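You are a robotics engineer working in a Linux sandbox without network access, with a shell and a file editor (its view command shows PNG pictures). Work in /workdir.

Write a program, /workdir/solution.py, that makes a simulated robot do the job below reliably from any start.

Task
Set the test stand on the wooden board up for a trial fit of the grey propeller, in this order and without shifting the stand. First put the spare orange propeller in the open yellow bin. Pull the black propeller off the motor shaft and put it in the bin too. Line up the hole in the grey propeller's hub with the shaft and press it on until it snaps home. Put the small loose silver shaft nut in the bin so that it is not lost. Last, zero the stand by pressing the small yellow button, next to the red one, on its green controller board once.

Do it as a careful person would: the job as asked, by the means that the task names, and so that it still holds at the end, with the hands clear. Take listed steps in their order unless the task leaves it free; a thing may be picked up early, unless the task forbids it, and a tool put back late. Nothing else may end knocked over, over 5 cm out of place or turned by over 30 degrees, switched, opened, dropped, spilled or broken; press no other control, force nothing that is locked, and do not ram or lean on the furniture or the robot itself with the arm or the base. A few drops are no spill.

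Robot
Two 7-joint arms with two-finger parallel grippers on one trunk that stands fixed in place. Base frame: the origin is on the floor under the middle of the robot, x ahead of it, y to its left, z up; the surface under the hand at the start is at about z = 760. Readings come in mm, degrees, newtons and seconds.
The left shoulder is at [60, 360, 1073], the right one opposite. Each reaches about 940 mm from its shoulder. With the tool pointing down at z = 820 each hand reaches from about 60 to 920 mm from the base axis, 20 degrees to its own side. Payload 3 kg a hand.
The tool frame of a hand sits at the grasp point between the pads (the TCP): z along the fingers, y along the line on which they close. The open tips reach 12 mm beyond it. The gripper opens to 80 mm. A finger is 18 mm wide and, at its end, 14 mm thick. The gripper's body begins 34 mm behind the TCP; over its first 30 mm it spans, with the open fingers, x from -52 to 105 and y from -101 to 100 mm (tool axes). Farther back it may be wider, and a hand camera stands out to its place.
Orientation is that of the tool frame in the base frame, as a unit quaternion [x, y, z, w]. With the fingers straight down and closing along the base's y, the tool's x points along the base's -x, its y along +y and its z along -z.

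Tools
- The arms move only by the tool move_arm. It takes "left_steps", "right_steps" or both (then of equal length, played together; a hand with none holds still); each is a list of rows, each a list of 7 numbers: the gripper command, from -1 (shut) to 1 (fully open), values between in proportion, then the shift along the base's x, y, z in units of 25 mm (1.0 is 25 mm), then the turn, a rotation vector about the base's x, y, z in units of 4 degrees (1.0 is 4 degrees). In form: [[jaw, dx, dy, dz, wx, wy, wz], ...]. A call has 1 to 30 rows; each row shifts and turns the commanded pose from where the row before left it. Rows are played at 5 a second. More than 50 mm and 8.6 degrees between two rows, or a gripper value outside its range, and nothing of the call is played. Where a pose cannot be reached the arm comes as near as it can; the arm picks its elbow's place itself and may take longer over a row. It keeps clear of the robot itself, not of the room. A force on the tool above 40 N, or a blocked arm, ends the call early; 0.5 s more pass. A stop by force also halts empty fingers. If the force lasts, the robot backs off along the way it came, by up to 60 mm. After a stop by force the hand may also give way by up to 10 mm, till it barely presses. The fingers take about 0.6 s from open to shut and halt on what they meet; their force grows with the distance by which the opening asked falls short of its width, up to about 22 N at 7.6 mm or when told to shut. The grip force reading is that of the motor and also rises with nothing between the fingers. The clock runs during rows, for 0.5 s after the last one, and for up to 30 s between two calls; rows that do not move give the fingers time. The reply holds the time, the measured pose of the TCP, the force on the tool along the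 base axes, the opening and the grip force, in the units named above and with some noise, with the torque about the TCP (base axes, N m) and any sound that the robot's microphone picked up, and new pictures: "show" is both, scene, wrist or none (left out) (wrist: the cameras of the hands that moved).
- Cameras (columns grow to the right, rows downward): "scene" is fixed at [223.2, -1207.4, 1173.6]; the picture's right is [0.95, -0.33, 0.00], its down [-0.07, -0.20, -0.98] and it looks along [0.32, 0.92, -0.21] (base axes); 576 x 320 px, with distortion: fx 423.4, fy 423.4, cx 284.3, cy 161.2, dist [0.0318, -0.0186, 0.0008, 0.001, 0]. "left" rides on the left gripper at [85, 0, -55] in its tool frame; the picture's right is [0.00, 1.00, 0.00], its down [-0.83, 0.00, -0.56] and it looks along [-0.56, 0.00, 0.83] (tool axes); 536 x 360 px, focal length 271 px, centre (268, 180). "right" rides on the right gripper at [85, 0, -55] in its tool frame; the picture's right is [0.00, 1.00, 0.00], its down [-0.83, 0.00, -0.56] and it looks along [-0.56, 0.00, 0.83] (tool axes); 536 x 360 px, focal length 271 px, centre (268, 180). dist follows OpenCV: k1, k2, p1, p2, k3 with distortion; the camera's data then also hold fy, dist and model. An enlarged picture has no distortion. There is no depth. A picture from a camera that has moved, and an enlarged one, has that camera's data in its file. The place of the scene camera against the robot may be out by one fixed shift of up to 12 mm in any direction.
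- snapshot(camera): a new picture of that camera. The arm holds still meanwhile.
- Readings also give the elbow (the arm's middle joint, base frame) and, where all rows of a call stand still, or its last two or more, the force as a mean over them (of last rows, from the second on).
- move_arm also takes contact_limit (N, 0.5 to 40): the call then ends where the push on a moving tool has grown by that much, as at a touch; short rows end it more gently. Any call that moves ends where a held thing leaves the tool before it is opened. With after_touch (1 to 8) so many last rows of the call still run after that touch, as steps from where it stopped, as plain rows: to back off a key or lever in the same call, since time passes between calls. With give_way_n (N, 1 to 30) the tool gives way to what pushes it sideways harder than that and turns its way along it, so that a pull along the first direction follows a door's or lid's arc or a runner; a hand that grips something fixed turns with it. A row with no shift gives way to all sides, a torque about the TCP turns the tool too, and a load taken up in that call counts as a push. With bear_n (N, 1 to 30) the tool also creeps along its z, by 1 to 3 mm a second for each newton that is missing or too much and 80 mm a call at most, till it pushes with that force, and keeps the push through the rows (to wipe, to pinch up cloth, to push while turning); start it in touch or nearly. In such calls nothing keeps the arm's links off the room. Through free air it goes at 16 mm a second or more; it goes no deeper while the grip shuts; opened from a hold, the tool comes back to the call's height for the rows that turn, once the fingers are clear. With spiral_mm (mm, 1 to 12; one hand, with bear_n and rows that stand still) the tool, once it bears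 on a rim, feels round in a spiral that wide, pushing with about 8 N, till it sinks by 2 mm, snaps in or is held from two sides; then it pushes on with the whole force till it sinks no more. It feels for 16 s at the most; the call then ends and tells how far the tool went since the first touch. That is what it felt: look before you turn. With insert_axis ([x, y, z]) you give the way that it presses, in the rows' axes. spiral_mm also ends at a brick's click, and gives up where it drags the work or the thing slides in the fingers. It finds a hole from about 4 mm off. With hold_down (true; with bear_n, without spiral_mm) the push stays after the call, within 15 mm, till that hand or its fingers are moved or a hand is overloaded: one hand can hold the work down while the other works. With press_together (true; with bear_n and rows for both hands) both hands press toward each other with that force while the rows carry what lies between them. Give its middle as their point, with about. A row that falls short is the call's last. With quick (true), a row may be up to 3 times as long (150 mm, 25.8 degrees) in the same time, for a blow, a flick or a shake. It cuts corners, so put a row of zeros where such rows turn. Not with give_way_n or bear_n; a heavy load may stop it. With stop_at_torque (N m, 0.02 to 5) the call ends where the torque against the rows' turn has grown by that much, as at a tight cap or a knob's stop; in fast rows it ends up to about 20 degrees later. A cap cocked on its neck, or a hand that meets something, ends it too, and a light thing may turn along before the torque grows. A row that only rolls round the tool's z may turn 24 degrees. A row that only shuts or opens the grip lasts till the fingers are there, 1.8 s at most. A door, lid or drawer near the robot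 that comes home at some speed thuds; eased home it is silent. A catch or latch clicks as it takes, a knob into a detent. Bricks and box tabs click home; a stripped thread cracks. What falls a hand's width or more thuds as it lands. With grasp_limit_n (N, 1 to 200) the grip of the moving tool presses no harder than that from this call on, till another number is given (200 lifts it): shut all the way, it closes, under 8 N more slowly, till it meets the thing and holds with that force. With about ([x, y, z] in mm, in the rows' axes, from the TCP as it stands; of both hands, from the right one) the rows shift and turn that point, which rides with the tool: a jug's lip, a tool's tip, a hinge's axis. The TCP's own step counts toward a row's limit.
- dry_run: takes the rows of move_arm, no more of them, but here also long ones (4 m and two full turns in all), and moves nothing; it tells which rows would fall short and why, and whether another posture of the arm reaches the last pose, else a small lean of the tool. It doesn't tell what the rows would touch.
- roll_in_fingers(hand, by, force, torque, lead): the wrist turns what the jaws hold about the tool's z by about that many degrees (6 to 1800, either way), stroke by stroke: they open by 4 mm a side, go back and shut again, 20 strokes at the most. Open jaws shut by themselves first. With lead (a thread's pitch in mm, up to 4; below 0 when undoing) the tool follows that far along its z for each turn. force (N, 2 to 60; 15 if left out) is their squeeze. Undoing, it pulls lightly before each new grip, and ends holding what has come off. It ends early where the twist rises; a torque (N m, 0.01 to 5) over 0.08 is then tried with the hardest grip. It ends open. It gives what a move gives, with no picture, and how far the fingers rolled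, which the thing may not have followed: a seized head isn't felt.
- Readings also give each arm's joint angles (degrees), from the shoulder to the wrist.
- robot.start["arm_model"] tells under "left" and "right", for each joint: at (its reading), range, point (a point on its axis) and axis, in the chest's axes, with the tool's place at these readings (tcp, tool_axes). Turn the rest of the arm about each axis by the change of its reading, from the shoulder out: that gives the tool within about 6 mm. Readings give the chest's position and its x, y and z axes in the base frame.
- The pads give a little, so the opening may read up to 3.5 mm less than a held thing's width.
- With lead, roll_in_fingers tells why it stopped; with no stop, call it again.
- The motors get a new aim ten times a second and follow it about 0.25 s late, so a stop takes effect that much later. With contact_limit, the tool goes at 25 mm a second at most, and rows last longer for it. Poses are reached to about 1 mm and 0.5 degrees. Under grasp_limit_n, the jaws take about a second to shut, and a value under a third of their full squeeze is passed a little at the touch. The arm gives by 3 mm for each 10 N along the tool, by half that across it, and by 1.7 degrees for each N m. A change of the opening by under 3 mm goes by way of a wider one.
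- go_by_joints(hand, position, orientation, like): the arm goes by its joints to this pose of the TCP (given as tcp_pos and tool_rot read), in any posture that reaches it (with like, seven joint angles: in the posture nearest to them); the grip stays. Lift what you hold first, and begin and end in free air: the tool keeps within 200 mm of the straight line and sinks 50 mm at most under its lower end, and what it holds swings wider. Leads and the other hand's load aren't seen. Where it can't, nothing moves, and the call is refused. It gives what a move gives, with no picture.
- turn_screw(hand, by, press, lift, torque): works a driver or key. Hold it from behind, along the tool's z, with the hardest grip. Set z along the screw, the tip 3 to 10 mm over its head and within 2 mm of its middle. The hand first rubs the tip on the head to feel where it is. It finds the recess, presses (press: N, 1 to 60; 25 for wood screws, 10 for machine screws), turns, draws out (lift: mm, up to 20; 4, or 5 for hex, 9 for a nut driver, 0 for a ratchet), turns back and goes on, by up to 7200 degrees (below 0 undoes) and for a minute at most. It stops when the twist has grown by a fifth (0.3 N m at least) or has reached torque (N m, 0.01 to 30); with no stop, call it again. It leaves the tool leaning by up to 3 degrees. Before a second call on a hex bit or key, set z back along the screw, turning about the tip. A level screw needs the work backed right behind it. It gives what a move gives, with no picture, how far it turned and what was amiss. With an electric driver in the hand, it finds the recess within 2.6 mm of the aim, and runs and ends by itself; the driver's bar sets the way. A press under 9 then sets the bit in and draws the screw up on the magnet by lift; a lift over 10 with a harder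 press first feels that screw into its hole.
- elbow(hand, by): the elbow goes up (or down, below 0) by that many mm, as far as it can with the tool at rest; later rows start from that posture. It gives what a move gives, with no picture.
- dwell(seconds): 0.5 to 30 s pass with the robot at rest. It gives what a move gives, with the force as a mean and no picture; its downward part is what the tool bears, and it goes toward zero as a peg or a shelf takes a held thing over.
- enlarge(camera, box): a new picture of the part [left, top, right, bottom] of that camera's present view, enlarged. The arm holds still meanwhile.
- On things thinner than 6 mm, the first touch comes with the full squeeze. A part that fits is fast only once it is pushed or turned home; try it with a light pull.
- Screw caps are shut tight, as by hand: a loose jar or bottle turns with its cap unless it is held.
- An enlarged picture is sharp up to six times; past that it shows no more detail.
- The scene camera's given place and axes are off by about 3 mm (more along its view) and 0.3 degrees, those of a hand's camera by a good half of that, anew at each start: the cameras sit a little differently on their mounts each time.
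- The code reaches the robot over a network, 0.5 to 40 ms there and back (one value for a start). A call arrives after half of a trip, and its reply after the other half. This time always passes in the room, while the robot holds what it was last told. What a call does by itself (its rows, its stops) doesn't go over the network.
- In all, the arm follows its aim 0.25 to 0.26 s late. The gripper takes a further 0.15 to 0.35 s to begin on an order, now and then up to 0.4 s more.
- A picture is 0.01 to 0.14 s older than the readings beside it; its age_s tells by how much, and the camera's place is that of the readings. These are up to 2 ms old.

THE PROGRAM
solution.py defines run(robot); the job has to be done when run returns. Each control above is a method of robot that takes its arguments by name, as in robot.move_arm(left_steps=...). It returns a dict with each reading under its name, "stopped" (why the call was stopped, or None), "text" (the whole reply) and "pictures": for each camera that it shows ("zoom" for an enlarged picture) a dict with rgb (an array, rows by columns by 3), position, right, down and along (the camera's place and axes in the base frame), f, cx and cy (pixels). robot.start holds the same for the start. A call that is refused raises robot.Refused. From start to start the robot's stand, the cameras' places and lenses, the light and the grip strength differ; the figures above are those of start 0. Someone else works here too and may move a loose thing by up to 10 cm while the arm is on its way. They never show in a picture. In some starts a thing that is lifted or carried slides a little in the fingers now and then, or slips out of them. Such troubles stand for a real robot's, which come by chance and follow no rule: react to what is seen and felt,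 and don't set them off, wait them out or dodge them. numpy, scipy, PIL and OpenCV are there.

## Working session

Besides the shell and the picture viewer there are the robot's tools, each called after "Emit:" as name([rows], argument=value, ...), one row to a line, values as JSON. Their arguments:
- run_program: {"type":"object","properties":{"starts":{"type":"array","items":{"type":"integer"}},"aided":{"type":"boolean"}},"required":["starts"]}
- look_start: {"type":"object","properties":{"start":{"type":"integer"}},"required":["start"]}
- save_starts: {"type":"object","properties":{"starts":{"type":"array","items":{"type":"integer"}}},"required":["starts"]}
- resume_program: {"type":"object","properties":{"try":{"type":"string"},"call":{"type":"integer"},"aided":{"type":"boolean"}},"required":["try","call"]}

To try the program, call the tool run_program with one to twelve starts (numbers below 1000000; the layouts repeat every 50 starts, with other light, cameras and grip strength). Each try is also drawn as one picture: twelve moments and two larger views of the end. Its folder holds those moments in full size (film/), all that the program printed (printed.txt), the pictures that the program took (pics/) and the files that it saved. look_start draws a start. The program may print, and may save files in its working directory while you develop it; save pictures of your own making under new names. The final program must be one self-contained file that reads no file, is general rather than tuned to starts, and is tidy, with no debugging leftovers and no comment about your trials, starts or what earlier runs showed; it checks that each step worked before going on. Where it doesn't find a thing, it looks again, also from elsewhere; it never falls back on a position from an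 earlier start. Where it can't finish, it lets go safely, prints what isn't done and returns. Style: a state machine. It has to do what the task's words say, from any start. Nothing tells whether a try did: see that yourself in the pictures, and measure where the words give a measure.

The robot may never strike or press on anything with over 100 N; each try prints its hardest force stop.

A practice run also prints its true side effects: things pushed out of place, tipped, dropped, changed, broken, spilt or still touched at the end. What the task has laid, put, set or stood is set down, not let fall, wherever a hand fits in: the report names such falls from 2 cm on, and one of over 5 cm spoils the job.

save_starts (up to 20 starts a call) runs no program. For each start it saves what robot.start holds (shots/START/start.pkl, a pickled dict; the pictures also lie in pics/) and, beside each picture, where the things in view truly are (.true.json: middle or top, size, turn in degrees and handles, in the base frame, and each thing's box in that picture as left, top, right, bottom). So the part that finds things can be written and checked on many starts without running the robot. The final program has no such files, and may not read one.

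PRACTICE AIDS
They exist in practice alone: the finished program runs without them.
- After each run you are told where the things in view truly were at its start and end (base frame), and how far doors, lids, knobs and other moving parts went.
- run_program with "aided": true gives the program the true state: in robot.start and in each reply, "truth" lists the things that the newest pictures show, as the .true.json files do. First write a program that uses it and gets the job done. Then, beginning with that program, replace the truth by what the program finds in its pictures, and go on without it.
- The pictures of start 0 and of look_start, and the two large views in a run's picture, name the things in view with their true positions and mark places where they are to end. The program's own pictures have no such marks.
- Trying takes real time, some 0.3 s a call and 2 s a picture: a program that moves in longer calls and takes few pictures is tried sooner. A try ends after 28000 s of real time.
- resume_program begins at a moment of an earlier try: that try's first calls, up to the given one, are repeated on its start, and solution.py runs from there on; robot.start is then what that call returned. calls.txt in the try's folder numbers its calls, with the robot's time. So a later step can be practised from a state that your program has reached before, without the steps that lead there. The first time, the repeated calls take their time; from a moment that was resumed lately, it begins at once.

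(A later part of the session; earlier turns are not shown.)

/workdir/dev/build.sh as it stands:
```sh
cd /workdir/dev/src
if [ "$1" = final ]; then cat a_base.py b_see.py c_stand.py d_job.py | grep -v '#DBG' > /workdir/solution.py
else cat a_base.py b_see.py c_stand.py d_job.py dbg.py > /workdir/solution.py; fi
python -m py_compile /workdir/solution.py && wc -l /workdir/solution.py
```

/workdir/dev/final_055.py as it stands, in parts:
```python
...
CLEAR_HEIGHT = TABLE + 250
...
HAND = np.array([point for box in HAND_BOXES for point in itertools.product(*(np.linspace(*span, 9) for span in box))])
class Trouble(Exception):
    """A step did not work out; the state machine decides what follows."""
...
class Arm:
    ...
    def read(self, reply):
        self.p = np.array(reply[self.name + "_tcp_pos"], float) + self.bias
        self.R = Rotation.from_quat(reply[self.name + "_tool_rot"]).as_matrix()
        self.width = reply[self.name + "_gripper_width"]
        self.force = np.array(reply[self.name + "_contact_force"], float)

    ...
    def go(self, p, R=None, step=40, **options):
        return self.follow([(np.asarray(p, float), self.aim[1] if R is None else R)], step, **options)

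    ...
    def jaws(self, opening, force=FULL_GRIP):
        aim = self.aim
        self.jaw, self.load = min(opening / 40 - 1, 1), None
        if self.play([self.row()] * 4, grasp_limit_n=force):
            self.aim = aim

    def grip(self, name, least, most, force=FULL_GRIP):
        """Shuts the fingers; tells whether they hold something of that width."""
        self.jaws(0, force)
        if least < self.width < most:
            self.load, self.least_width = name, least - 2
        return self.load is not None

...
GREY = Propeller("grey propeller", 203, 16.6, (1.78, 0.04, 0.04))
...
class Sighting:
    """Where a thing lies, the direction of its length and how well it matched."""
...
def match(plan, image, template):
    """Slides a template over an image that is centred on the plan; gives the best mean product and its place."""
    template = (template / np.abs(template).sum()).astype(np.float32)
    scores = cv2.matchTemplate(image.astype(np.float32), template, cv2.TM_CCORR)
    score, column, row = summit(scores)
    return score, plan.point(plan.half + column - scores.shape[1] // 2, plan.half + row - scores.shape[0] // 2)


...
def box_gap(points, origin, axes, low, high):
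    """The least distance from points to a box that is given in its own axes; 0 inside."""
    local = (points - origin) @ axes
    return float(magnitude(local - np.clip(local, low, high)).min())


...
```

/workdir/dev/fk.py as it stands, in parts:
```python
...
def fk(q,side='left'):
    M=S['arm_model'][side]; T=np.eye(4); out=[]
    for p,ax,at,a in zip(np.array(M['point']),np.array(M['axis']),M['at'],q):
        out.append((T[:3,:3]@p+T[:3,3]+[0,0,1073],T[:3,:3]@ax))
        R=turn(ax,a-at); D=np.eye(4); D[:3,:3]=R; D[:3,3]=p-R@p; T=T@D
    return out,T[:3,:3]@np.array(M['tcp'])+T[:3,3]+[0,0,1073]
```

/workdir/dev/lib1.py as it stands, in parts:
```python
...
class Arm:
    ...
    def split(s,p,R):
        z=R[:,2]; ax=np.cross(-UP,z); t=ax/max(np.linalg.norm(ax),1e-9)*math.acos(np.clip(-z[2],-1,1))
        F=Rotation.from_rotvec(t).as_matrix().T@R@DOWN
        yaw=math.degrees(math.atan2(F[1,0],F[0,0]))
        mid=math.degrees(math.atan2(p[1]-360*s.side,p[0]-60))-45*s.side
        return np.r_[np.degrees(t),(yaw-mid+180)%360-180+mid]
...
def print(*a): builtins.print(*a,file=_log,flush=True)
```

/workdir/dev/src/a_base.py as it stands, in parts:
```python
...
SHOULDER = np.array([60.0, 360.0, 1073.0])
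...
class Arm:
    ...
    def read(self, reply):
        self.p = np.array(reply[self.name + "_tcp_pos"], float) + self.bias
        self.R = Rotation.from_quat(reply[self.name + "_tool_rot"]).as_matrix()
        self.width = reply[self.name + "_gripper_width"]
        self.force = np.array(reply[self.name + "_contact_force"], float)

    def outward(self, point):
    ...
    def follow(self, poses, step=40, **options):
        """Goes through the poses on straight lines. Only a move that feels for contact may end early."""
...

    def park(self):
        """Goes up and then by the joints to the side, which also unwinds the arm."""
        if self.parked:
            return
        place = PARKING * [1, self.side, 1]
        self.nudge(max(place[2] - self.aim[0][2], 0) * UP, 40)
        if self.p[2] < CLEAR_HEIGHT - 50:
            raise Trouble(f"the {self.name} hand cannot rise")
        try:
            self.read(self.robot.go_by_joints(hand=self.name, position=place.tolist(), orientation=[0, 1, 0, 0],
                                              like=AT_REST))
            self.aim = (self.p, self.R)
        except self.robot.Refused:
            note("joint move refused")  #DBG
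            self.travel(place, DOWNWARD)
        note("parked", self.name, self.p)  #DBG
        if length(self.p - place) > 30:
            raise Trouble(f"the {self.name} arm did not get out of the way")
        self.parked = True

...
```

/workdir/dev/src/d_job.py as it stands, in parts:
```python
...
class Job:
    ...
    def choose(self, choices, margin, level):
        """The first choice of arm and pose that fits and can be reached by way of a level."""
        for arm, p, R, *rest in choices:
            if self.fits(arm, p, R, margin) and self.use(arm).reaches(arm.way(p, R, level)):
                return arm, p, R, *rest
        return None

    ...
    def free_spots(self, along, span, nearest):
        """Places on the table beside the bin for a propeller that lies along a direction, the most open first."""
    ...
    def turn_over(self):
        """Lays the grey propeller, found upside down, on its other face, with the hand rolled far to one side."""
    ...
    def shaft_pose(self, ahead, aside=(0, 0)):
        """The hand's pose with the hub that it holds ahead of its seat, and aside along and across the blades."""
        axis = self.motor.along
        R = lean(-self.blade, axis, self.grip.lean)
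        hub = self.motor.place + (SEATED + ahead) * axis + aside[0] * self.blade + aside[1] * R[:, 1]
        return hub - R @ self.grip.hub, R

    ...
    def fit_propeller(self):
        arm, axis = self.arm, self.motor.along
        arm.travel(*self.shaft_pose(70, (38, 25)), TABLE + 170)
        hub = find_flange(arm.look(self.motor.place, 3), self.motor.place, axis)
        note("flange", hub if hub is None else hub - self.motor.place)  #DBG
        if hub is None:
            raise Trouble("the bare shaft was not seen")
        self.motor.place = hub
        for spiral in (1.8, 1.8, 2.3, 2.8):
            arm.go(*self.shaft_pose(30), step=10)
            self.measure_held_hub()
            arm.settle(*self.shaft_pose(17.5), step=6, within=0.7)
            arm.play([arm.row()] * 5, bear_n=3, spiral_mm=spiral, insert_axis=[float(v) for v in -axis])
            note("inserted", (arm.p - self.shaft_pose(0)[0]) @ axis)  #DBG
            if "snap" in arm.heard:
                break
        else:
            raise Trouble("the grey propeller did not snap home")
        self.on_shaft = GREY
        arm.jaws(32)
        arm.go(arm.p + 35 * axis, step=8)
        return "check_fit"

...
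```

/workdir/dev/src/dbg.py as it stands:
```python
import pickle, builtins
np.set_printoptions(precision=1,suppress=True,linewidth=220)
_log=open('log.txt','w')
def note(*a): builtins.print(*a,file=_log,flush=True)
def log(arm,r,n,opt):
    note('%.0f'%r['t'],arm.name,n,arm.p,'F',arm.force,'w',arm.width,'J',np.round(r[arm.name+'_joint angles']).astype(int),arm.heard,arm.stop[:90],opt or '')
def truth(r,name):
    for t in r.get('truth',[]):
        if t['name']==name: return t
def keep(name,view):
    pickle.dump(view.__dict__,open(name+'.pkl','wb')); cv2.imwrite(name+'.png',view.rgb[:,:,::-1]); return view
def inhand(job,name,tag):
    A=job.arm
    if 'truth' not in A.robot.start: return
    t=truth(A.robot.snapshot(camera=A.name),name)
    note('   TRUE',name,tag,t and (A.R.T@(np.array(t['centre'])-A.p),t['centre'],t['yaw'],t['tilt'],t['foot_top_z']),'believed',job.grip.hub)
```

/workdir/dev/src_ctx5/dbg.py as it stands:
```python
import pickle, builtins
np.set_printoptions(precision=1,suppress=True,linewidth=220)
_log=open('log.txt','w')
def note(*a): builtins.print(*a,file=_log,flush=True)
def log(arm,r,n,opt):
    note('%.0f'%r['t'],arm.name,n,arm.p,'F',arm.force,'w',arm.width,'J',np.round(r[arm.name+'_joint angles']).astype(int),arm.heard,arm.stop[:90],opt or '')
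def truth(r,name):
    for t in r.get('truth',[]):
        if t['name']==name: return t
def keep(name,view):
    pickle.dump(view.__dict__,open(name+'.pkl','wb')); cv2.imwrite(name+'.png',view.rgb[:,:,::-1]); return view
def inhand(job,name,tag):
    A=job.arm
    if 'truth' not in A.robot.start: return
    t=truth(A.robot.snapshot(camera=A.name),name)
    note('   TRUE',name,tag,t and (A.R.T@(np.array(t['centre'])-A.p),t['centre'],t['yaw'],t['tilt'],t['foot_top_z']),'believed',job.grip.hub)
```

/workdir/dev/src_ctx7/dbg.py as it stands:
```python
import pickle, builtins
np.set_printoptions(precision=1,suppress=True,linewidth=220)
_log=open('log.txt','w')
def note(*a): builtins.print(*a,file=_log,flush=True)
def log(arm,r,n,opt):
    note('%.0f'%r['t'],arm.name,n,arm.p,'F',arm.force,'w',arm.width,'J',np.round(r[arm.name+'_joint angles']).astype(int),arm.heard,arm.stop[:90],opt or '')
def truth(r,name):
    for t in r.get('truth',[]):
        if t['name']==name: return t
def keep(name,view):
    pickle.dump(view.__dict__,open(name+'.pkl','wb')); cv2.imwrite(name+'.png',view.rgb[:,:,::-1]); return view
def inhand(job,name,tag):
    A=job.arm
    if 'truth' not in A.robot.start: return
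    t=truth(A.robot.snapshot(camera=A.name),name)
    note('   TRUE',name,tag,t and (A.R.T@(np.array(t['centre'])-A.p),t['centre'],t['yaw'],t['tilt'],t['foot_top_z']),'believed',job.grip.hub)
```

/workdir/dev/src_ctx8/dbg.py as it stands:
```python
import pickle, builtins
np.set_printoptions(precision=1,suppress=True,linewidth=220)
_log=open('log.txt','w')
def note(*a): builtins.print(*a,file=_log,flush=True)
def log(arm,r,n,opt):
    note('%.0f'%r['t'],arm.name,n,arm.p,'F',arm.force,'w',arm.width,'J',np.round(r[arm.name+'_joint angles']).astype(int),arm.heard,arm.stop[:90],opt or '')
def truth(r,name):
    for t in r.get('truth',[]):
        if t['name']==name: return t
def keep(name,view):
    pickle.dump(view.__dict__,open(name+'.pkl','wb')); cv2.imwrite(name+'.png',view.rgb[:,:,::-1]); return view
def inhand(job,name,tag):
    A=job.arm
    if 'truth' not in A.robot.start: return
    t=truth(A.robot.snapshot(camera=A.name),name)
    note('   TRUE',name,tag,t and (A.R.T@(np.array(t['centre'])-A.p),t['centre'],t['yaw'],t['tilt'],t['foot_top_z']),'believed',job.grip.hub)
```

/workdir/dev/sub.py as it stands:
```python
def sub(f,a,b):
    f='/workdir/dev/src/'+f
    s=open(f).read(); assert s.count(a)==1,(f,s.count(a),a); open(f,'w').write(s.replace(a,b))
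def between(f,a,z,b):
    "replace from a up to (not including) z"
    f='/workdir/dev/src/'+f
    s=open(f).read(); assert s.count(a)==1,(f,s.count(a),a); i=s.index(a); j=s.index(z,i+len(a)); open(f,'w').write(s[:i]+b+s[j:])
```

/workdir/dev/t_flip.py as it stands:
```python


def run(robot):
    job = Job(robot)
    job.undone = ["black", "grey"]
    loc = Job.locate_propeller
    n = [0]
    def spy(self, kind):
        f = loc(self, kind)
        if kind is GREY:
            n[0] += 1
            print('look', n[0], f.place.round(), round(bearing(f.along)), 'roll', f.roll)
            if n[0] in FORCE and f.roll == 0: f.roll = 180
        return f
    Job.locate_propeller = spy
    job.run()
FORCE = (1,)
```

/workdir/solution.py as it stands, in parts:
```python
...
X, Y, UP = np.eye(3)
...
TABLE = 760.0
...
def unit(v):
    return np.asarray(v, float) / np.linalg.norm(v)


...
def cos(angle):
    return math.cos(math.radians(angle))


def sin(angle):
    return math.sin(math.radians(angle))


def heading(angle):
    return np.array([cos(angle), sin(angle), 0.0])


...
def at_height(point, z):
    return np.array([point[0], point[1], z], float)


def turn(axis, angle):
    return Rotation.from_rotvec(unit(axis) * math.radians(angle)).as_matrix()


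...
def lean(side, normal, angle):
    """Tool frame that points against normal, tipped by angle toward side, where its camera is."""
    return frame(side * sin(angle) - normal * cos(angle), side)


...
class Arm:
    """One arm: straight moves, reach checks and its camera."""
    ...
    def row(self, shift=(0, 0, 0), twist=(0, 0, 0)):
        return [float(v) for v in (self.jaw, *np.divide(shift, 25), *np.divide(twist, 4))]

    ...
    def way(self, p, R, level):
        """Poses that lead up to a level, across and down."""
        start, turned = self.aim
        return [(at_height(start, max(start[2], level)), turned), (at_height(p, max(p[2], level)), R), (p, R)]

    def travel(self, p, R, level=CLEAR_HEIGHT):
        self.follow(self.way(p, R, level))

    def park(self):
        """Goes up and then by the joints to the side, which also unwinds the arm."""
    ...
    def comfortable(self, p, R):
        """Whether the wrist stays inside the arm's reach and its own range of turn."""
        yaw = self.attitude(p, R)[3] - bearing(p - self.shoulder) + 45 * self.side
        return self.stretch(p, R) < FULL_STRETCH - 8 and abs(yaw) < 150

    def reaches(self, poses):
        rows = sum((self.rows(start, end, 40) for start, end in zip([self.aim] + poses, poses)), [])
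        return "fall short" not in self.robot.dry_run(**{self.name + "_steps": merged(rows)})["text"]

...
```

```bash
cd /workdir; sed -n '68,84p;104,135p' runs/059_start109/log.txt | cut -c1-125 | sed 's/  */ /g'
```

```text
>>>> fetch_propeller
118 left 12 [521. -2.1 920.6] F [-0.5 -0.2 0.5] w 31.4 J [20 35 15 91 10 84 31] 
close look Sighting(place=array([478.6, 1. , 766. ]), along=array([1., 0., 0.]), score=np.float64(0.8103074516075832), roll
121 left 8 [481.1 3.5 821.1] F [-0.7 0.5 0. ] w 31.4 J [ 22 39 14 102 11 70 29] 
near Sighting(place=array([479. , 0.7, 766. ]), along=array([1., 0., 0.]), score=np.float64(0.7843425769736253), roll=0)
122 left 4 [479.3 0.9 786.7] F [ 0. -0.1 -0.4] w 31.4 J [ 22 43 14 100 10 67 29] 
123 left 2 [480.9 0.4 784.8] F [0.9 0.4 0.3] w 31.4 J [ 22 43 14 100 10 67 29] 
126 left 13 [479.2 0.9 775.6] F [0.4 0.1 0.7] w 31.4 J [ 22 44 14 100 10 66 28] stopped in row 9 (left hand): the for
126 left 2 [480.9 0.1 776.4] F [ 0. -0.5 0.5] w 31.4 J [ 22 44 14 100 10 67 28] 
128 left 4 [480.9 0. 776.4] F [ 0.4 0.5 -0.1] w 13.2 J [ 22 44 14 100 10 67 28] {'grasp_limit_n': 200}
 TRUE grey propeller picked (array([-5.8, -1. , 9.9]), [480.0, -1.0, 765.0], 0.0, 0, [761.0, 770.0]) believed [-5.2 0. 1
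130 left 4 [481.7 1.1 826.4] F [ 0.3 -0.6 0.2] w 13.2 J [ 22 38 14 101 11 71 29] 
>>>> hand_over
134 left 18 [429.7 -62.9 868. ] F [ 0.3 0.7 -0.1] w 13.2 J [ 12 23 33 131 110 28 -32] 
135 left 2 [429.9 -63. 868.3] F [ 0.8 0.1 -0.3] w 13.2 J [ 12 22 33 131 110 28 -32] 
136 left 2 [428.7 -62.3 867.9] F [ 0.6 -0.1 0.7] w 13.2 J [ 12 22 33 131 111 28 -32] 
137 left 2 [427.7 -61.9 868. ] F [-0.5 0.4 -0.6] w 13.2 J [ 12 22 33 132 111 28 -32] 
166 right 5 [412.5 -99.7 983.2] F [ 0. -0.3 -0.9] w 23.9 J [ -24 -40 78 154 140 14 -185] 
167 right 3 [ 409.1 -100.6 1078.5] F [-0.6 -0.2 -0.4] w 23.9 J [ 10 -31 45 156 101 -4 -157] 
parked right [ 460.5 -539.9 1078.9]
>>>> fetch_propeller
176 left 21 [470.3 -84.1 923. ] F [ 1. 1.2 -0.3] w 32.4 J [25 37 20 90 11 81 39] 
close look Sighting(place=array([ 451.9, -108.5, 766. ]), along=array([0.5, 0.9, 0. ]), score=np.float64(0.7748165954511443)
183 left 27 [ 450.8 -112.5 818.8] F [ 0.7 0. -0.4] w 32.4 J [ 40 45 22 94 -47 73 -32] 
near Sighting(place=array([ 453. , -108.3, 766. ]), along=array([0.5, 0.9, 0. ]), score=np.float64(0.7464433416062409), roll
184 left 4 [ 450.6 -110.6 786.8] F [-0.5 -0.2 0.7] w 32.4 J [ 40 48 21 94 -49 71 -31] 
185 left 2 [ 452.2 -110. 783.5] F [-0.4 0.4 0. ] w 32.4 J [ 40 48 21 93 -48 71 -31] 
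186 left 2 [ 452.3 -110. 783.6] F [-1.5 0.1 -0.3] w 32.4 J [ 40 48 21 93 -48 71 -31] 
187 left 2 [ 452.1 -111.1 784.7] F [ 0.7 -0.4 -0.2] w 32.4 J [ 40 48 21 93 -48 71 -31] 
188 left 2 [ 452.9 -110.8 784.5] F [ 0.6 -0.2 0.3] w 32.4 J [ 40 48 21 93 -48 71 -32] 
189 left 2 [ 452.9 -110.8 784.5] F [-0.1 0.2 -0.3] w 32.4 J [ 40 48 21 93 -48 71 -32] 
191 left 13 [ 452.3 -110.1 775.5] F [-0.9 0.4 1.2] w 32.4 J [ 41 49 21 93 -49 71 -31] stopped in row 9 (left hand): t
192 left 2 [ 452.4 -110.1 776.6] F [-0.2 -0.1 0.4] w 32.4 J [ 41 49 21 93 -49 71 -31] 
194 left 4 [ 452.5 -110.1 776.6] F [-0.1 -0.2 0.1] w 13.3 J [ 41 49 21 93 -49 71 -31] {'grasp_limit_n': 200}
 TRUE grey propeller picked (array([-6. , 1.4, 10. ]), [454.0, -110.0, 765.0], 62.0, 0, [761.0, 770.0]) believed [-5.5 -0.
195 left 4 [ 452.8 -111.6 826.9] F [ 0.5 0.5 -0.8] w 13.3 J [ 40 44 22 94 -46 74 -34] 
>>>> fit_propeller
201 left 27 [679.1 44.2 886.9] F [ 0.6 -0.8 -0.1] w 13.3 J [-40 77 67 116 -14 -4 -24] 
flange [-0.3 -0.3 -0.2]
203 left 8 [682.1 -17.6 880.6] F [ 0.8 -0.2 -1. ] w 13.3 J [-30 77 66 110 -12 -7 -22] 
face [-0. -0.1 0.5] 0.5822847161163399 0.6466823261614223
held hub [-0.2 -0.1 0. ] 0.25 0.5822847161163399
 TRUE grey propeller before fit (array([-5. , -0. , 11.2]), [690.0, -27.0, 879.0], -133.0, 90, [799.0, 960.0]) believed [-5
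205 left 3 [689.8 -26.1 875.1] F [-0.1 -0.7 0.4] w 13.3 J [-28 78 65 107 -12 -5 -22] 
206 left 2 [689.9 -26.7 875. ] F [ 0.6 -1. -0.6] w 13.3 J [-28 79 65 107 -12 -5 -22] 
207 left 2 [689.7 -26.3 874.9] F [ 0.3 0. -0.9] w 13.3 J [-28 78 65 107 -12 -5 -22] 
208 left 2 [689.5 -25.7 875.3] F [ 0.1 -1. 0.7] w 13.3 J [-28 78 65 107 -12 -5 -22] 
220 left 5 [702.2 -39. 876.5] F [-0.1 1.8 -4.7] w 13.3 J [-26 79 66 103 -12 -4 -22] heard: snap stopped in row 5 (left h
inserted -1.0575855995831807
```

View /workdir/runs/059_start109/film.png

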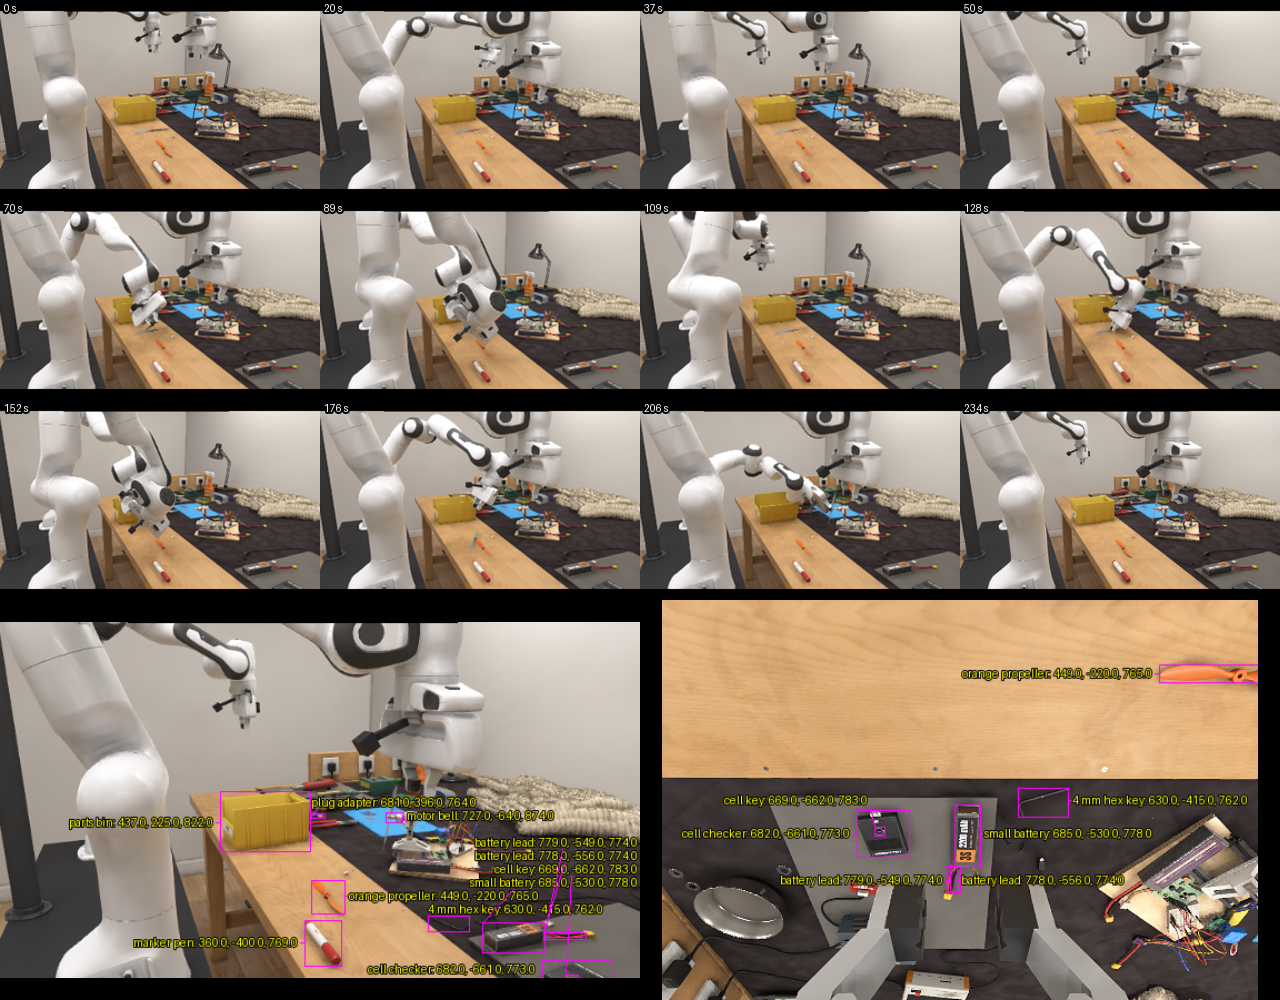

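```bash
cd /workdir; cat dev/fk.py | head -50; ls dev/*.pkl shots | head -5; grep -c . dev/ik.py
```

```text
S=pickle.load(open(sorted(glob.glob('/workdir/shots/*/start.pkl'))[0],'rb'))
def fk(q,side='left'):
    M=S['arm_model'][side]; T=np.eye(4); out=[]
    for p,ax,at,a in zip(np.array(M['point']),np.array(M['axis']),M['at'],q):
        out.append((T[:3,:3]@p+T[:3,3]+[0,0,1073],T[:3,:3]@ax))
        R=turn(ax,a-at); D=np.eye(4); D[:3,:3]=R; D[:3,3]=p-R@p; T=T@D
    return out,T[:3,:3]@np.array(M['tcp'])+T[:3,3]+[0,0,1073]
dev/t4.pkl

shots:
0
1
41
```

```bash
cd /workdir; cat > dev/fore.py <<'E'
import pickle,glob,re,sys
exec(open('/workdir/dev/final_055.py').read())
exec(open('/workdir/dev/fk.py').read())
for d in sorted(sum((glob.glob('runs/%s_*'%k) for k in sys.argv[1:]),[])):
    bin_=None; state=''; worst={}; ins=None
    for l in open(d+'/log.txt'):
        m=re.match(r'bin Sighting\(place=array\(\[([^\]]*)\]',l)
        if m: bin_=np.array([float(v) for v in m[1].split(',')]); continue
        if l.startswith('>>>>'): state=l.split()[1]
        m=re.match(r'\d+ (left|right) .* J \[([^\]]*)\]',l)
        if not m or bin_ is None: continue
        q=[int(v) for v in m[2].split()]
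        J,tcp=fk(q,m[1]); size=np.array([117,75,125])
        g=box_gap(np.linspace(J[3][0],J[5][0],30),bin_,np.eye(3),-size,size)
        if g<worst.get(state,(1e9,))[0]: worst[state]=(round(g),q,round(J[3][0][2]))
    print(d[5:],bin_[:2].round(),[(s,*v) for s,v in sorted(worst.items(),key=lambda kv:kv[1][0])[:2]])
E
python3 dev/fore.py 051 056 059
```

```text
051_start107 [497. 227.] [('put_nut', 116, [11, 24, 8, 135, -52, 48, -27], 1328), ('pull_propeller', 134, [22, 46, 4, 91, 105, 39, -85], 1233)]
051_start108 [548. 181.] [('fit_propeller', 105, [-6, 71, 53, 76, 44, 12, -60], 1129), ('put_nut', 115, [14, 31, 9, 122, -47, 54, -30], 1302)]
051_start109 [448. 230.] [('put_nut', 116, [10, 20, 10, 143, -54, 46, -22], 1342), ('pull_propeller', 143, [20, 40, 8, 101, 109, 39, -92], 1263)]
051_start110 [496. 178.] [('put_nut', 121, [15, 26, 10, 130, -48, 52, -25], 1321), ('fit_propeller', 123, [-8, 68, 56, 85, 59, 7, -74], 1149)]
051_start111 [545. 228.] [('put_nut', 113, [11, 29, 7, 126, -51, 50, -31], 1310), ('fit_propeller', 118, [-9, 64, 47, 81, 60, 17, -71], 1161)]
051_start112 [551. 180.] [('fit_propeller', 104, [-5, 70, 51, 76, 44, 15, -58], 1132), ('put_nut', 115, [14, 31, 9, 122, -47, 54, -30], 1302)]
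051_start113 [448. 230.] [('put_nut', 116, [9, 20, 11, 143, -54, 46, -22], 1342), ('pull_propeller', 144, [23, 39, 4, 102, 111, 40, -92], 1267)]
051_start114 [499. 178.] [('put_nut', 119, [13, 26, 12, 131, -49, 52, -25], 1322), ('fit_propeller', 126, [-11, 67, 58, 89, 58, 5, -75], 1156)]
051_start115 [498. 231.] [('put_nut', 120, [9, 24, 9, 134, -53, 48, -26], 1329), ('fit_propeller', 134, [-14, 59, 51, 93, 73, 14, -84], 1191)]
051_start116 [546. 180.] [('fit_propeller', 104, [-6, 70, 52, 77, 43, 13, -58], 1133), ('put_nut', 115, [14, 31, 9, 122, -47, 54, -30], 1302)]
051_start117 [449. 230.] [('put_nut', 115, [11, 20, 9, 143, -55, 46, -22], 1342), ('pull_propeller', 145, [24, 38, 2, 103, 113, 41, -92], 1271)]
051_start118 [501. 180.] [('put_nut', 119, [13, 26, 12, 131, -48, 53, -24], 1322), ('fit_propeller', 128, [-10, 66, 56, 87, 62, 8, -78], 1159)]
056_start126 [501. 179.] [('put_nut', 115, [13, 27, 12, 130, -48, 52, -25], 1318), ('fit_propeller', 127, [-10, 67, 57, 87, 59, 7, -75], 1155)]
059_start109 [448. 230.] [('fit_propeller', 53, [-28, 79, 65, 107, -12, -5, -22], 1099), ('check_fit', 68, [-39, 75, 67, 118, -13, -6, -22], 1124)]
059_start116 [548. 180.] [('fit_propeller', 77, [-12, 79, 62, 79, 11, 7, -38], 1095), ('check_fit', 101, [-20, 74, 64, 90, 12, 8, -37], 1125)]
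```

```bash
cd /workdir; cat > dev/t_post.py <<'E'


def run(robot):
    arms = Arm(robot, "left"), Arm(robot, "right")
    for a in arms: a.park()
    for arm in arms[::-1]:
      for spot in (np.array([435., -60, TABLE+60]), np.array([535., -60, TABLE+60])):
        for ang in (30, 60, 90, 120):
            s = -arm.side
            swing = turn(UP, 48 * s)
            al, across = swing @ -X, swing @ unit([0, s, -1])
            taking = lean(al, -across, -31)
            ahead = heading(-ang * arm.side)
            along = np.cross(UP, ahead) * arm.side
            R = turn(ahead, 17 * arm.side) @ lean(along, UP * cos(55) - ahead * sin(55), -31)
            p = at_height(spot - R @ np.array([-73, 0, 49.5]), TABLE + 160)
            try:
                arm.travel(spot + 100*UP + 85*al, taking, TABLE+300)
                ok = arm.comfortable(p, R), arm.reaches(arm.way(p, R, TABLE+300))
                if all(ok):
                    arm.travel(p, R, TABLE+300)
                r = robot.move_arm(**{arm.name+'_steps': [arm.row()]})
                print(arm.name, spot[0], ang, ok, np.round(r[arm.name+'_joint angles']).astype(int), np.round(r[arm.name+'_elbow']))
            except Trouble as t: print(t)
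            arm.park()
    print([robot.start['arm_model']['right']['range']])
E
bash dev/build.sh; cat dev/t_post.py >> solution.py
```

```text
1611 /workdir/solution.py
```

Emit:
run_program(starts=[109], aided=true)

```text
start 109: the program ran to its end; ended at 295 s after 108 calls; force stops 0; side effects: none; picture: runs/060_start109/film.png
truly, at the start (base frame, mm): orange propeller middle [450.0, -220.0, 765.0], turned -90.0 degrees; parts bin middle [450.0, 230.0, 822.0], turned -90.0 degrees; motor bell middle [727.0, -63.0, 874.0], turned to 0.0 degrees (shut 0.0, open 360.0); black propeller middle [711.0, -47.0, 874.0], turned -134.0 degrees; spinner nut middle [543.0, -120.0, 765.0], turned -90.0 degrees; pliers middle [685.0, 267.0, 768.0], turned -8.0 degrees; big battery middle [730.0, -180.0, 781.0], turned 148.0 degrees; 4 mm hex key middle [630.0, -415.0, 762.0], turned -70.0 degrees; plug adapter middle [681.0, 396.0, 764.0], turned -75.0 degrees
truly, at the end (base frame, mm): orange propeller middle [450.0, -220.0, 765.0], turned -90.0 degrees; parts bin middle [450.0, 230.0, 822.0], turned -90.0 degrees; motor bell middle [727.0, -63.0, 874.0], turned to 10.9 degrees (shut 0.0, open 360.0); black propeller middle [711.0, -47.0, 874.0], turned -134.0 degrees; spinner nut middle [543.0, -120.0, 765.0], turned -90.0 degrees; marker pen middle [360.0, -400.0, 769.0], turned -90.0 degrees; 4 mm hex key middle [630.0, -415.0, 762.0], turned -70.0 degrees; small battery middle [685.0, -530.0, 778.0], turned 178.0 degrees; cell key middle [669.0, -662.0, 783.0], slid to -0.0 (shut 0.0, open 2.0); solder reel middle [655.0, 685.0, 779.0], turned -90.0 degrees; cell checker middle [682.0, -661.0, 773.0], turned -82.0 degrees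; plug adapter middle [681.0, 396.0, 764.0], turned -75.0 degrees; battery lead middle [778.0, -556.0, 774.0]; battery lead middle [779.0, -549.0, 774.0]
truly, parts that move: motor bell turns from 0 (shut) to 360 (open) degrees: 0 at the start, 0 to 10.9 on the way, 10.9 at the end; cell key slides from 0 (shut) to 2 (open) mm: -0 at the start, -0 to -0 on the way, -0 at the end
right 435.0 30 (np.True_, True) [ -59  -43   87  156  126   61 -209] [  18. -137. 1313.]
right 435.0 60 (np.True_, True) [ 117  -49 -100  147   13   10 -180] [ 245. -544. 1266.]
right 435.0 90 (np.True_, True) [ -48   48   71  127   10   43 -194] [ 284. -494. 1267.]
right 435.0 120 (np.False_, True) [ 34  -7 -13 158  79  51 -79] [ 102. -353. 1396.]
right 535.0 30 (np.True_, True) [ 125  -48 -106  147   10  -18 -157] [ 268. -519. 1268.]
right 535.0 60 (np.True_, True) [ -33   30   53  124   55   32 -208] [ 265. -417. 1321.]
right 535.0 90 (np.True_, True) [ -15   37   36  103   35   61 -209] [ 305. -376. 1285.]
right 535.0 120 (np.False_, True) [ 24   6  -8 141  74  56 -77] [ 170. -322. 1379.]
left 435.0 30 (np.True_, True) [ -56  -50   98  144  134   52 -196] [ -12.  104. 1264.]
left 435.0 60 (np.True_, True) [ 141  -50 -106  138   17    1 -174] [ 309.  459. 1261.]
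left 435.0 90 (np.True_, True) [  -4   32   39  114   47   47 -208] [ 281.  320. 1307.]
left 435.0 120 (np.True_, True) [   5   46   37   90   24   72 -209] [ 324.  287. 1249.]
left 535.0 30 (np.True_, True) [  88   30  -56  126  123   38 -208] [ 139.  166. 1322.]
left 535.0 60 (np.True_, True) [   0   29   30  114   70   32 -209] [ 272.  317. 1315.]
left 535.0 90 (np.True_, True) [  21   40    6   89   54   65 -209] [ 305.  260. 1264.]
left 535.0 120 (np.True_, True) [  20   60   16   54   31   91 -208] [ 345.  230. 1161.]
[[[-164.0, 164.0], [-99.0, 99.0], [-164.0, 164.0], [6.0, 174.0], [-164.0, 164.0], [-33.0, 179.0], [-209.0, 119.0]]]
```

```bash
cd /workdir; cat > dev/t_post.py <<'E'


def run(robot):
    arms = Arm(robot, "left"), Arm(robot, "right")
    for a in arms: a.park()
    for arm in arms[::-1]:
      for spot in ([435,-40],[535,-70],[435,-240],[535,-240]) if arm.side<0 else ([435,-10],[535,-60]):
        spot=np.array([*spot,TABLE+60.])
        for ang in (30, 60, 90, 120):
            s = -arm.side
            swing = turn(UP, 48 * s)
            al, across = swing @ -X, swing @ unit([0, s, -1])
            taking = lean(al, -across, -31)
            ahead = heading(ang * arm.side)
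            along = np.cross(UP, ahead) * arm.side
            R = turn(ahead, 17 * arm.side) @ lean(along, UP * cos(55) - ahead * sin(55), -31)
            p = at_height(spot - R @ np.array([-73, 0, 49.5]), TABLE + 190)
            try:
                arm.travel(np.array([spot[0],-60,TABLE+190]) + 85*al, taking, TABLE+300)
                ok = bool(arm.comfortable(p, R)), arm.reaches(arm.way(p, R, TABLE+300))
                if all(ok):
                    arm.travel(p, R, TABLE+300)
                r = robot.move_arm(**{arm.name+'_steps': [arm.row()]})
                print(arm.name, spot[:2], ang, ok, np.round(r[arm.name+'_joint angles']).astype(int) if all(ok) else '', round(r[arm.name+'_elbow'][2]))
            except Trouble as t: print(t)
            arm.park()
E
bash dev/build.sh; cat dev/t_post.py >> solution.py
```

```text
1611 /workdir/solution.py
```

Emit:
run_program(starts=[116], aided=true)

```text
start 116: the program ran to its end; ended at 330 s after 146 calls; force stops 0; side effects: none; picture: runs/061_start116/film.png
truly, at the start (base frame, mm): orange propeller middle [550.0, -270.0, 765.0], turned -90.0 degrees; parts bin middle [550.0, 180.0, 822.0], turned -90.0 degrees; motor bell middle [827.0, -113.0, 874.0], turned to 0.0 degrees (shut 0.0, open 360.0); black propeller middle [811.0, -97.0, 874.0], turned -134.0 degrees; spinner nut middle [643.0, -170.0, 765.0], turned -90.0 degrees; pliers middle [785.0, 217.0, 768.0], turned -8.0 degrees; plug adapter middle [781.0, 347.0, 764.0], turned -75.0 degrees; marker pen middle [460.0, -450.0, 769.0], turned -90.0 degrees; grey propeller middle [580.0, -50.0, 765.0], turned 0.0 degrees
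truly, at the end (base frame, mm): orange propeller middle [550.0, -270.0, 765.0], turned -90.0 degrees; parts bin middle [550.0, 180.0, 822.0], turned -90.0 degrees; motor bell middle [827.0, -113.0, 874.0], turned to 0.0 degrees (shut 0.0, open 360.0); black propeller middle [811.0, -97.0, 874.0], turned -134.0 degrees; spinner nut middle [643.0, -170.0, 765.0], turned -90.0 degrees; marker pen middle [460.0, -450.0, 769.0], turned -90.0 degrees; 4 mm hex key middle [730.0, -465.0, 762.0], turned -70.0 degrees; solder reel middle [755.0, 635.0, 779.0], turned -90.0 degrees; small battery middle [785.0, -580.0, 778.0], turned 178.0 degrees
truly, parts that move: motor bell turns from 0 (shut) to 360 (open) degrees: 0 at the start, 0 to 0 on the way, 0 at the end
right [435. -40.] 30 (True, True) [-26 -47  88 171  10  -9 -25] 1288
right [435. -40.] 60 (True, True) [-21 -47  86 155  -9  35  14] 1293
right [435. -40.] 90 (True, True) [  3  23  65 127 -52  94  71] 1352
right [435. -40.] 120 (True, True) [ 30  29  34 104 -31 104  81] 1316
right [535. -70.] 30 (True, True) [-56 -42  94 162  -4 -21 -27] 1303
right [535. -70.] 60 (True, True) [-44 -24  88 146 -52  35  35] 1362
right [535. -70.] 90 (True, True) [ 19  16  35 123 -53  84  58] 1357
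right [535. -70.] 120 (True, True) [ 38  31  15  97 -33 101  68] 1304
right [ 435. -240.] 30 (True, False)  1398
right [ 435. -240.] 60 (True, False)  1399
right [ 435. -240.] 90 (True, True) [-17 -39  69 164 -18  50  31] 1335
right [ 435. -240.] 120 (True, True) [  0   1  46 140 -32  84  68] 1386
right [ 535. -240.] 30 (True, True) [ -60  -56   90  157  141   25 -170] 1250
right [ 535. -240.] 60 (True, True) [-49 -48  76 169 -26  -1   5] 1297
right [ 535. -240.] 90 (True, True) [-12  -6  47 148 -56  61  50] 1392
right [ 535. -240.] 120 (True, True) [ 17  12  21 126 -40  86  64] 1366
left [435. -10.] 30 (True, True) [-28 -49  89 164  -1  -3 -14] 1283
left [435. -10.] 60 (True, True) [-28 -31  91 145 -30  44  31] 1342
left [435. -10.] 90 (True, True) [ 28  22  42 117 -47  93  67] 1342
left [435. -10.] 120 (True, True) [ 46  34  20  92 -27 106  78] 1294
left [535. -60.] 30 (True, True) [-10  11  56 136 -98  44  41] 1374
left [535. -60.] 60 (True, True) [ 29  17  30 123 -69  69  47] 1354
left [535. -60.] 90 (True, True) [ 48  30  14  98 -46  91  55] 1304
left [535. -60.] 120 (True, True) [ 56  54   3  56 -26 116  63] 1192
```

```bash
cd /workdir; python3 - <<'E'
exec(open('/workdir/dev/sub.py').read())
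between('d_job.py','    def turn_over(self):','    def lay_in_bin','''    def turn_over(self):
        """Lays the grey propeller, found upside down, on its other face, with the hand rolled far to one side."""
        arm = self.arm
        R = turn(Y, 17) @ lean(-X, UP * cos(55) - arm.side * Y * sin(55), self.grip.lean)
        level = TABLE + 6 - min(HAND @ R[2])
        choice = self.choose(((arm, at_height(spot - R @ self.grip.hub, level), R, spot)
                              for spot in self.free_spots(X, GREY.span, 150)), 10, CLEAR_HEIGHT)
        if choice is None:
            raise Trouble("there is no place to turn the grey propeller over")
        _, p, R, spot = choice
        arm.travel(p + 50 * UP, R)
        arm.go(p, step=5, contact_limit=6)
        inhand(self, GREY.name, "turned")  #DBG
        self.seen[GREY.name] = Sighting(spot, X, 0)
        arm.jaws(70)
        arm.go(arm.p - 50 * X, step=8)
        return "fetch_propeller"

''')
E
cat > dev/fore2.py <<'E'
import pickle,glob,re,sys
exec(open('/workdir/dev/final_055.py').read())
exec(open('/workdir/dev/fk.py').read())
for d in sorted(sum((glob.glob('runs/%s_*'%k) for k in sys.argv[1:]),[])):
    state='';out=[];bin_=None
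    for l in open(d+'/log.txt'):
        m=re.match(r'bin Sighting\(place=array\(\[([^\]]*)\]',l)
        if m: bin_=np.array([float(v) for v in m[1].split(',')]); continue
        if l.startswith('>>>>'): state=l.split()[1]
        m=re.match(r'\d+ (left|right) .* J \[([^\]]*)\]',l)
        if m and state=='fit_propeller':
            q=[int(v) for v in m[2].split()]; J=fk(q,m[1])[0]; size=np.array([117,75,125])
            out.append((round(J[3][0][2]),round(box_gap(np.linspace(J[3][0],J[5][0],30),bin_,np.eye(3),-size,size)),q))
    if out: print(d[5:],bin_[:2].round(),out[0],out[1][:2],out[-1][:2])
E
python3 dev/fore2.py 051 059 | cut -c1-150
```

```text
051_start107 [497. 227.] (1220, 142, [-19, 53, 49, 99, 76, 20, -86]) (1195, 143) (1195, 140)
051_start108 [548. 181.] (1153, 119, [-14, 67, 55, 84, 45, 14, -63]) (1129, 105) (1134, 112)
051_start109 [448. 230.] (1271, 150, [-8, 40, 33, 107, 96, 31, -95]) (1248, 151) (1253, 154)
051_start110 [496. 178.] (1179, 137, [-20, 63, 59, 95, 61, 9, -78]) (1156, 131) (1157, 131)
051_start111 [545. 228.] (1188, 134, [-16, 59, 48, 88, 60, 21, -72]) (1161, 118) (1170, 126)
051_start112 [551. 180.] (1157, 122, [-14, 66, 54, 84, 46, 16, -63]) (1133, 114) (1132, 104)
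051_start113 [448. 230.] (1259, 155, [-16, 44, 44, 107, 91, 24, -95]) (1236, 155) (1240, 151)
051_start114 [499. 178.] (1184, 145, [-19, 62, 59, 95, 62, 9, -78]) (1156, 129) (1156, 126)
051_start115 [498. 231.] (1216, 144, [-20, 54, 50, 98, 72, 19, -84]) (1191, 143) (1191, 134)
051_start116 [546. 180.] (1152, 113, [-14, 67, 54, 84, 46, 14, -63]) (1129, 109) (1133, 104)
051_start117 [449. 230.] (1262, 155, [-15, 43, 42, 107, 94, 26, -96]) (1239, 149) (1244, 157)
051_start118 [501. 180.] (1182, 136, [-18, 62, 57, 94, 64, 11, -79]) (1159, 128) (1165, 133)
059_start109 [448. 230.] (1113, 61, [-40, 77, 67, 116, -14, -4, -24]) (1111, 63) (1106, 56)
059_start116 [548. 180.] (1109, 85, [-21, 77, 64, 87, 11, 8, -40]) (1095, 77) (1101, 81)
```

```bash
cd /workdir; n=$(awk '$2>199.5 && $2<202 && $4=="move_arm"{print $1; exit}' runs/059_start109/calls.txt); echo $n; cat > solution.py <<'E'
import numpy as np
def run(robot):
    def show(r): print(r['t'],r['left_tcp_pos'],np.round(r['left_joint angles']).astype(int),r['left_elbow'],r['stopped'],r['left_gripper_width'])
    show(robot.start)
    show(robot.move_arm(left_steps=[[-1,0,0,0.86,0,0,0]]*2))
    show(robot.elbow(hand='left',by=110))
    show(robot.move_arm(left_steps=[[-1,0,0,-0.86,0,0,0]]*2))
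    show(robot.move_arm(left_steps=[[-1,0.02,-0.3,-0.03,0,0,0]]*8))
    show(robot.move_arm(left_steps=[[-1,0,0,0,0,0,0]]*10))
E
```

```text
127
```

Emit:
resume_program(try="059_start109", call=127)

```text
start 109: the program ran to its end; ended at 210 s after 5 calls; force stops 0; side effects: none; picture: runs/062_start109/film.png
truly, at the start (base frame, mm): orange propeller middle [450.0, -220.0, 765.0], turned -90.0 degrees; parts bin middle [450.0, 230.0, 822.0], turned -90.0 degrees; motor bell middle [727.0, -63.0, 874.0], turned to 0.0 degrees (shut 0.0, open 360.0); black propeller middle [711.0, -47.0, 874.0], turned -134.0 degrees; spinner nut middle [543.0, -120.0, 765.0], turned -90.0 degrees; pliers middle [685.0, 267.0, 768.0], turned -8.0 degrees; big battery middle [730.0, -180.0, 781.0], turned 148.0 degrees; 4 mm hex key middle [630.0, -415.0, 762.0], turned -70.0 degrees; plug adapter middle [681.0, 396.0, 764.0], turned -75.0 degrees
truly, at the end (base frame, mm): orange propeller middle [450.0, -220.0, 765.0], turned -90.0 degrees; parts bin middle [450.0, 230.0, 822.0], turned -90.0 degrees; motor bell middle [727.0, -63.0, 874.0], turned to -0.1 degrees (shut 0.0, open 360.0); black propeller middle [439.0, 244.0, 772.0], turned -175.0 degrees; spinner nut middle [543.0, -120.0, 765.0], turned -90.0 degrees; module plug middle [782.0, -31.0, 773.0], turned 106.0 degrees; motor wire middle [830.0, -22.0, 796.0]; motor wire middle [830.0, -18.0, 792.0]; motor wire middle [833.0, -26.0, 796.0]; taped harness middle [831.0, -40.0, 794.0]; thrust stand middle [817.0, -116.0, 825.0], turned -90.0 degrees; sleeved power module middle [824.0, 12.0, 773.0], turned 161.0 degrees; big battery middle [730.0, -180.0, 781.0], turned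 148.0 degrees; jumper wire middle [861.0, -102.0, 824.0]; controller board middle [805.0, -147.0, 784.0], turned -29.0 degrees; jumper wire middle [868.0, -99.0, 819.0]
truly, parts that move: motor bell turns from 0 (shut) to 360 (open) degrees: 0 at the start, -0.1 to 0 on the way, -0.1 at the end; cell key slides from 0 (shut) to 2 (open) mm: -0 at the start, -0 to -0 on the way, -0 at the end
201.1 [680.6, 44.0, 886.8] [-40  77  67 116 -14  -4 -24] [350.6, 506.6, 1113.6] None 0.0
202.0 [680.8, 43.6, 930.0] [-42  72  70 118 -12  -2 -20] [340.1, 503.9, 1145.5] None 0.0
204.4 [681.0, 43.7, 930.0] [-30  49  61 110  78  14 -88] [326.1, 426.1, 1250.8] None 0.0
205.3 [681.0, 42.4, 887.8] [-28  55  60 108  79  12 -94] [342.6, 429.8, 1218.2] None 0.0
207.4 [685.9, -16.5, 880.3] [-20  60  60 100  81   8 -96] [363.9, 394.0, 1197.5] None 0.0
210.0 [685.8, -16.7, 880.4] [-20  60  60 100  81   8 -96] [363.9, 394.0, 1197.5] None 0.0
```

```bash
cd /workdir; python3 - <<'E'
exec(open('/workdir/dev/sub.py').read())
sub('a_base.py','''        self.width = reply[self.name + "_gripper_width"]
''','''        self.width = reply[self.name + "_gripper_width"]
        self.elbow = reply[self.name + "_elbow"]
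''')
sub('a_base.py','''    def park(self):
''','''    def lift_elbow(self):
        """Raises a low elbow, which would bring the forearm down on the bin when the hand points level."""
        if self.elbow[2] < SHOULDER[2] + 100:
            self.read(self.robot.elbow(hand=self.name, by=100))
            note("elbow lifted", self.elbow)  #DBG

    def park(self):
''')
sub('d_job.py','''        arm.travel(*self.shaft_pose(70, (38, 25)), TABLE + 170)
''','''        *above, before_shaft = arm.way(*self.shaft_pose(70, (38, 25)), TABLE + 170)
        arm.follow(above)
        arm.lift_elbow()
        arm.go(*before_shaft)
''')
E
grep -n "self.force\|\.force" dev/src/*.py | head; sed -i 's/job.undone = \["black", "grey"\]/job.undone = ["orange", "black", "grey"]/' dev/t_flip.py; bash dev/build.sh; cat dev/t_flip.py >> solution.py
```

```text
dev/src/a_base.py:221:        self.force = np.array(reply[self.name + "_contact_force"], float)
dev/src/dbg.py:6:    note('%.0f'%r['t'],arm.name,n,arm.p,'F',arm.force,'w',arm.width,'J',np.round(r[arm.name+'_joint angles']).astype(int),arm.heard,arm.stop[:90],opt or '')
1618 /workdir/solution.py
```

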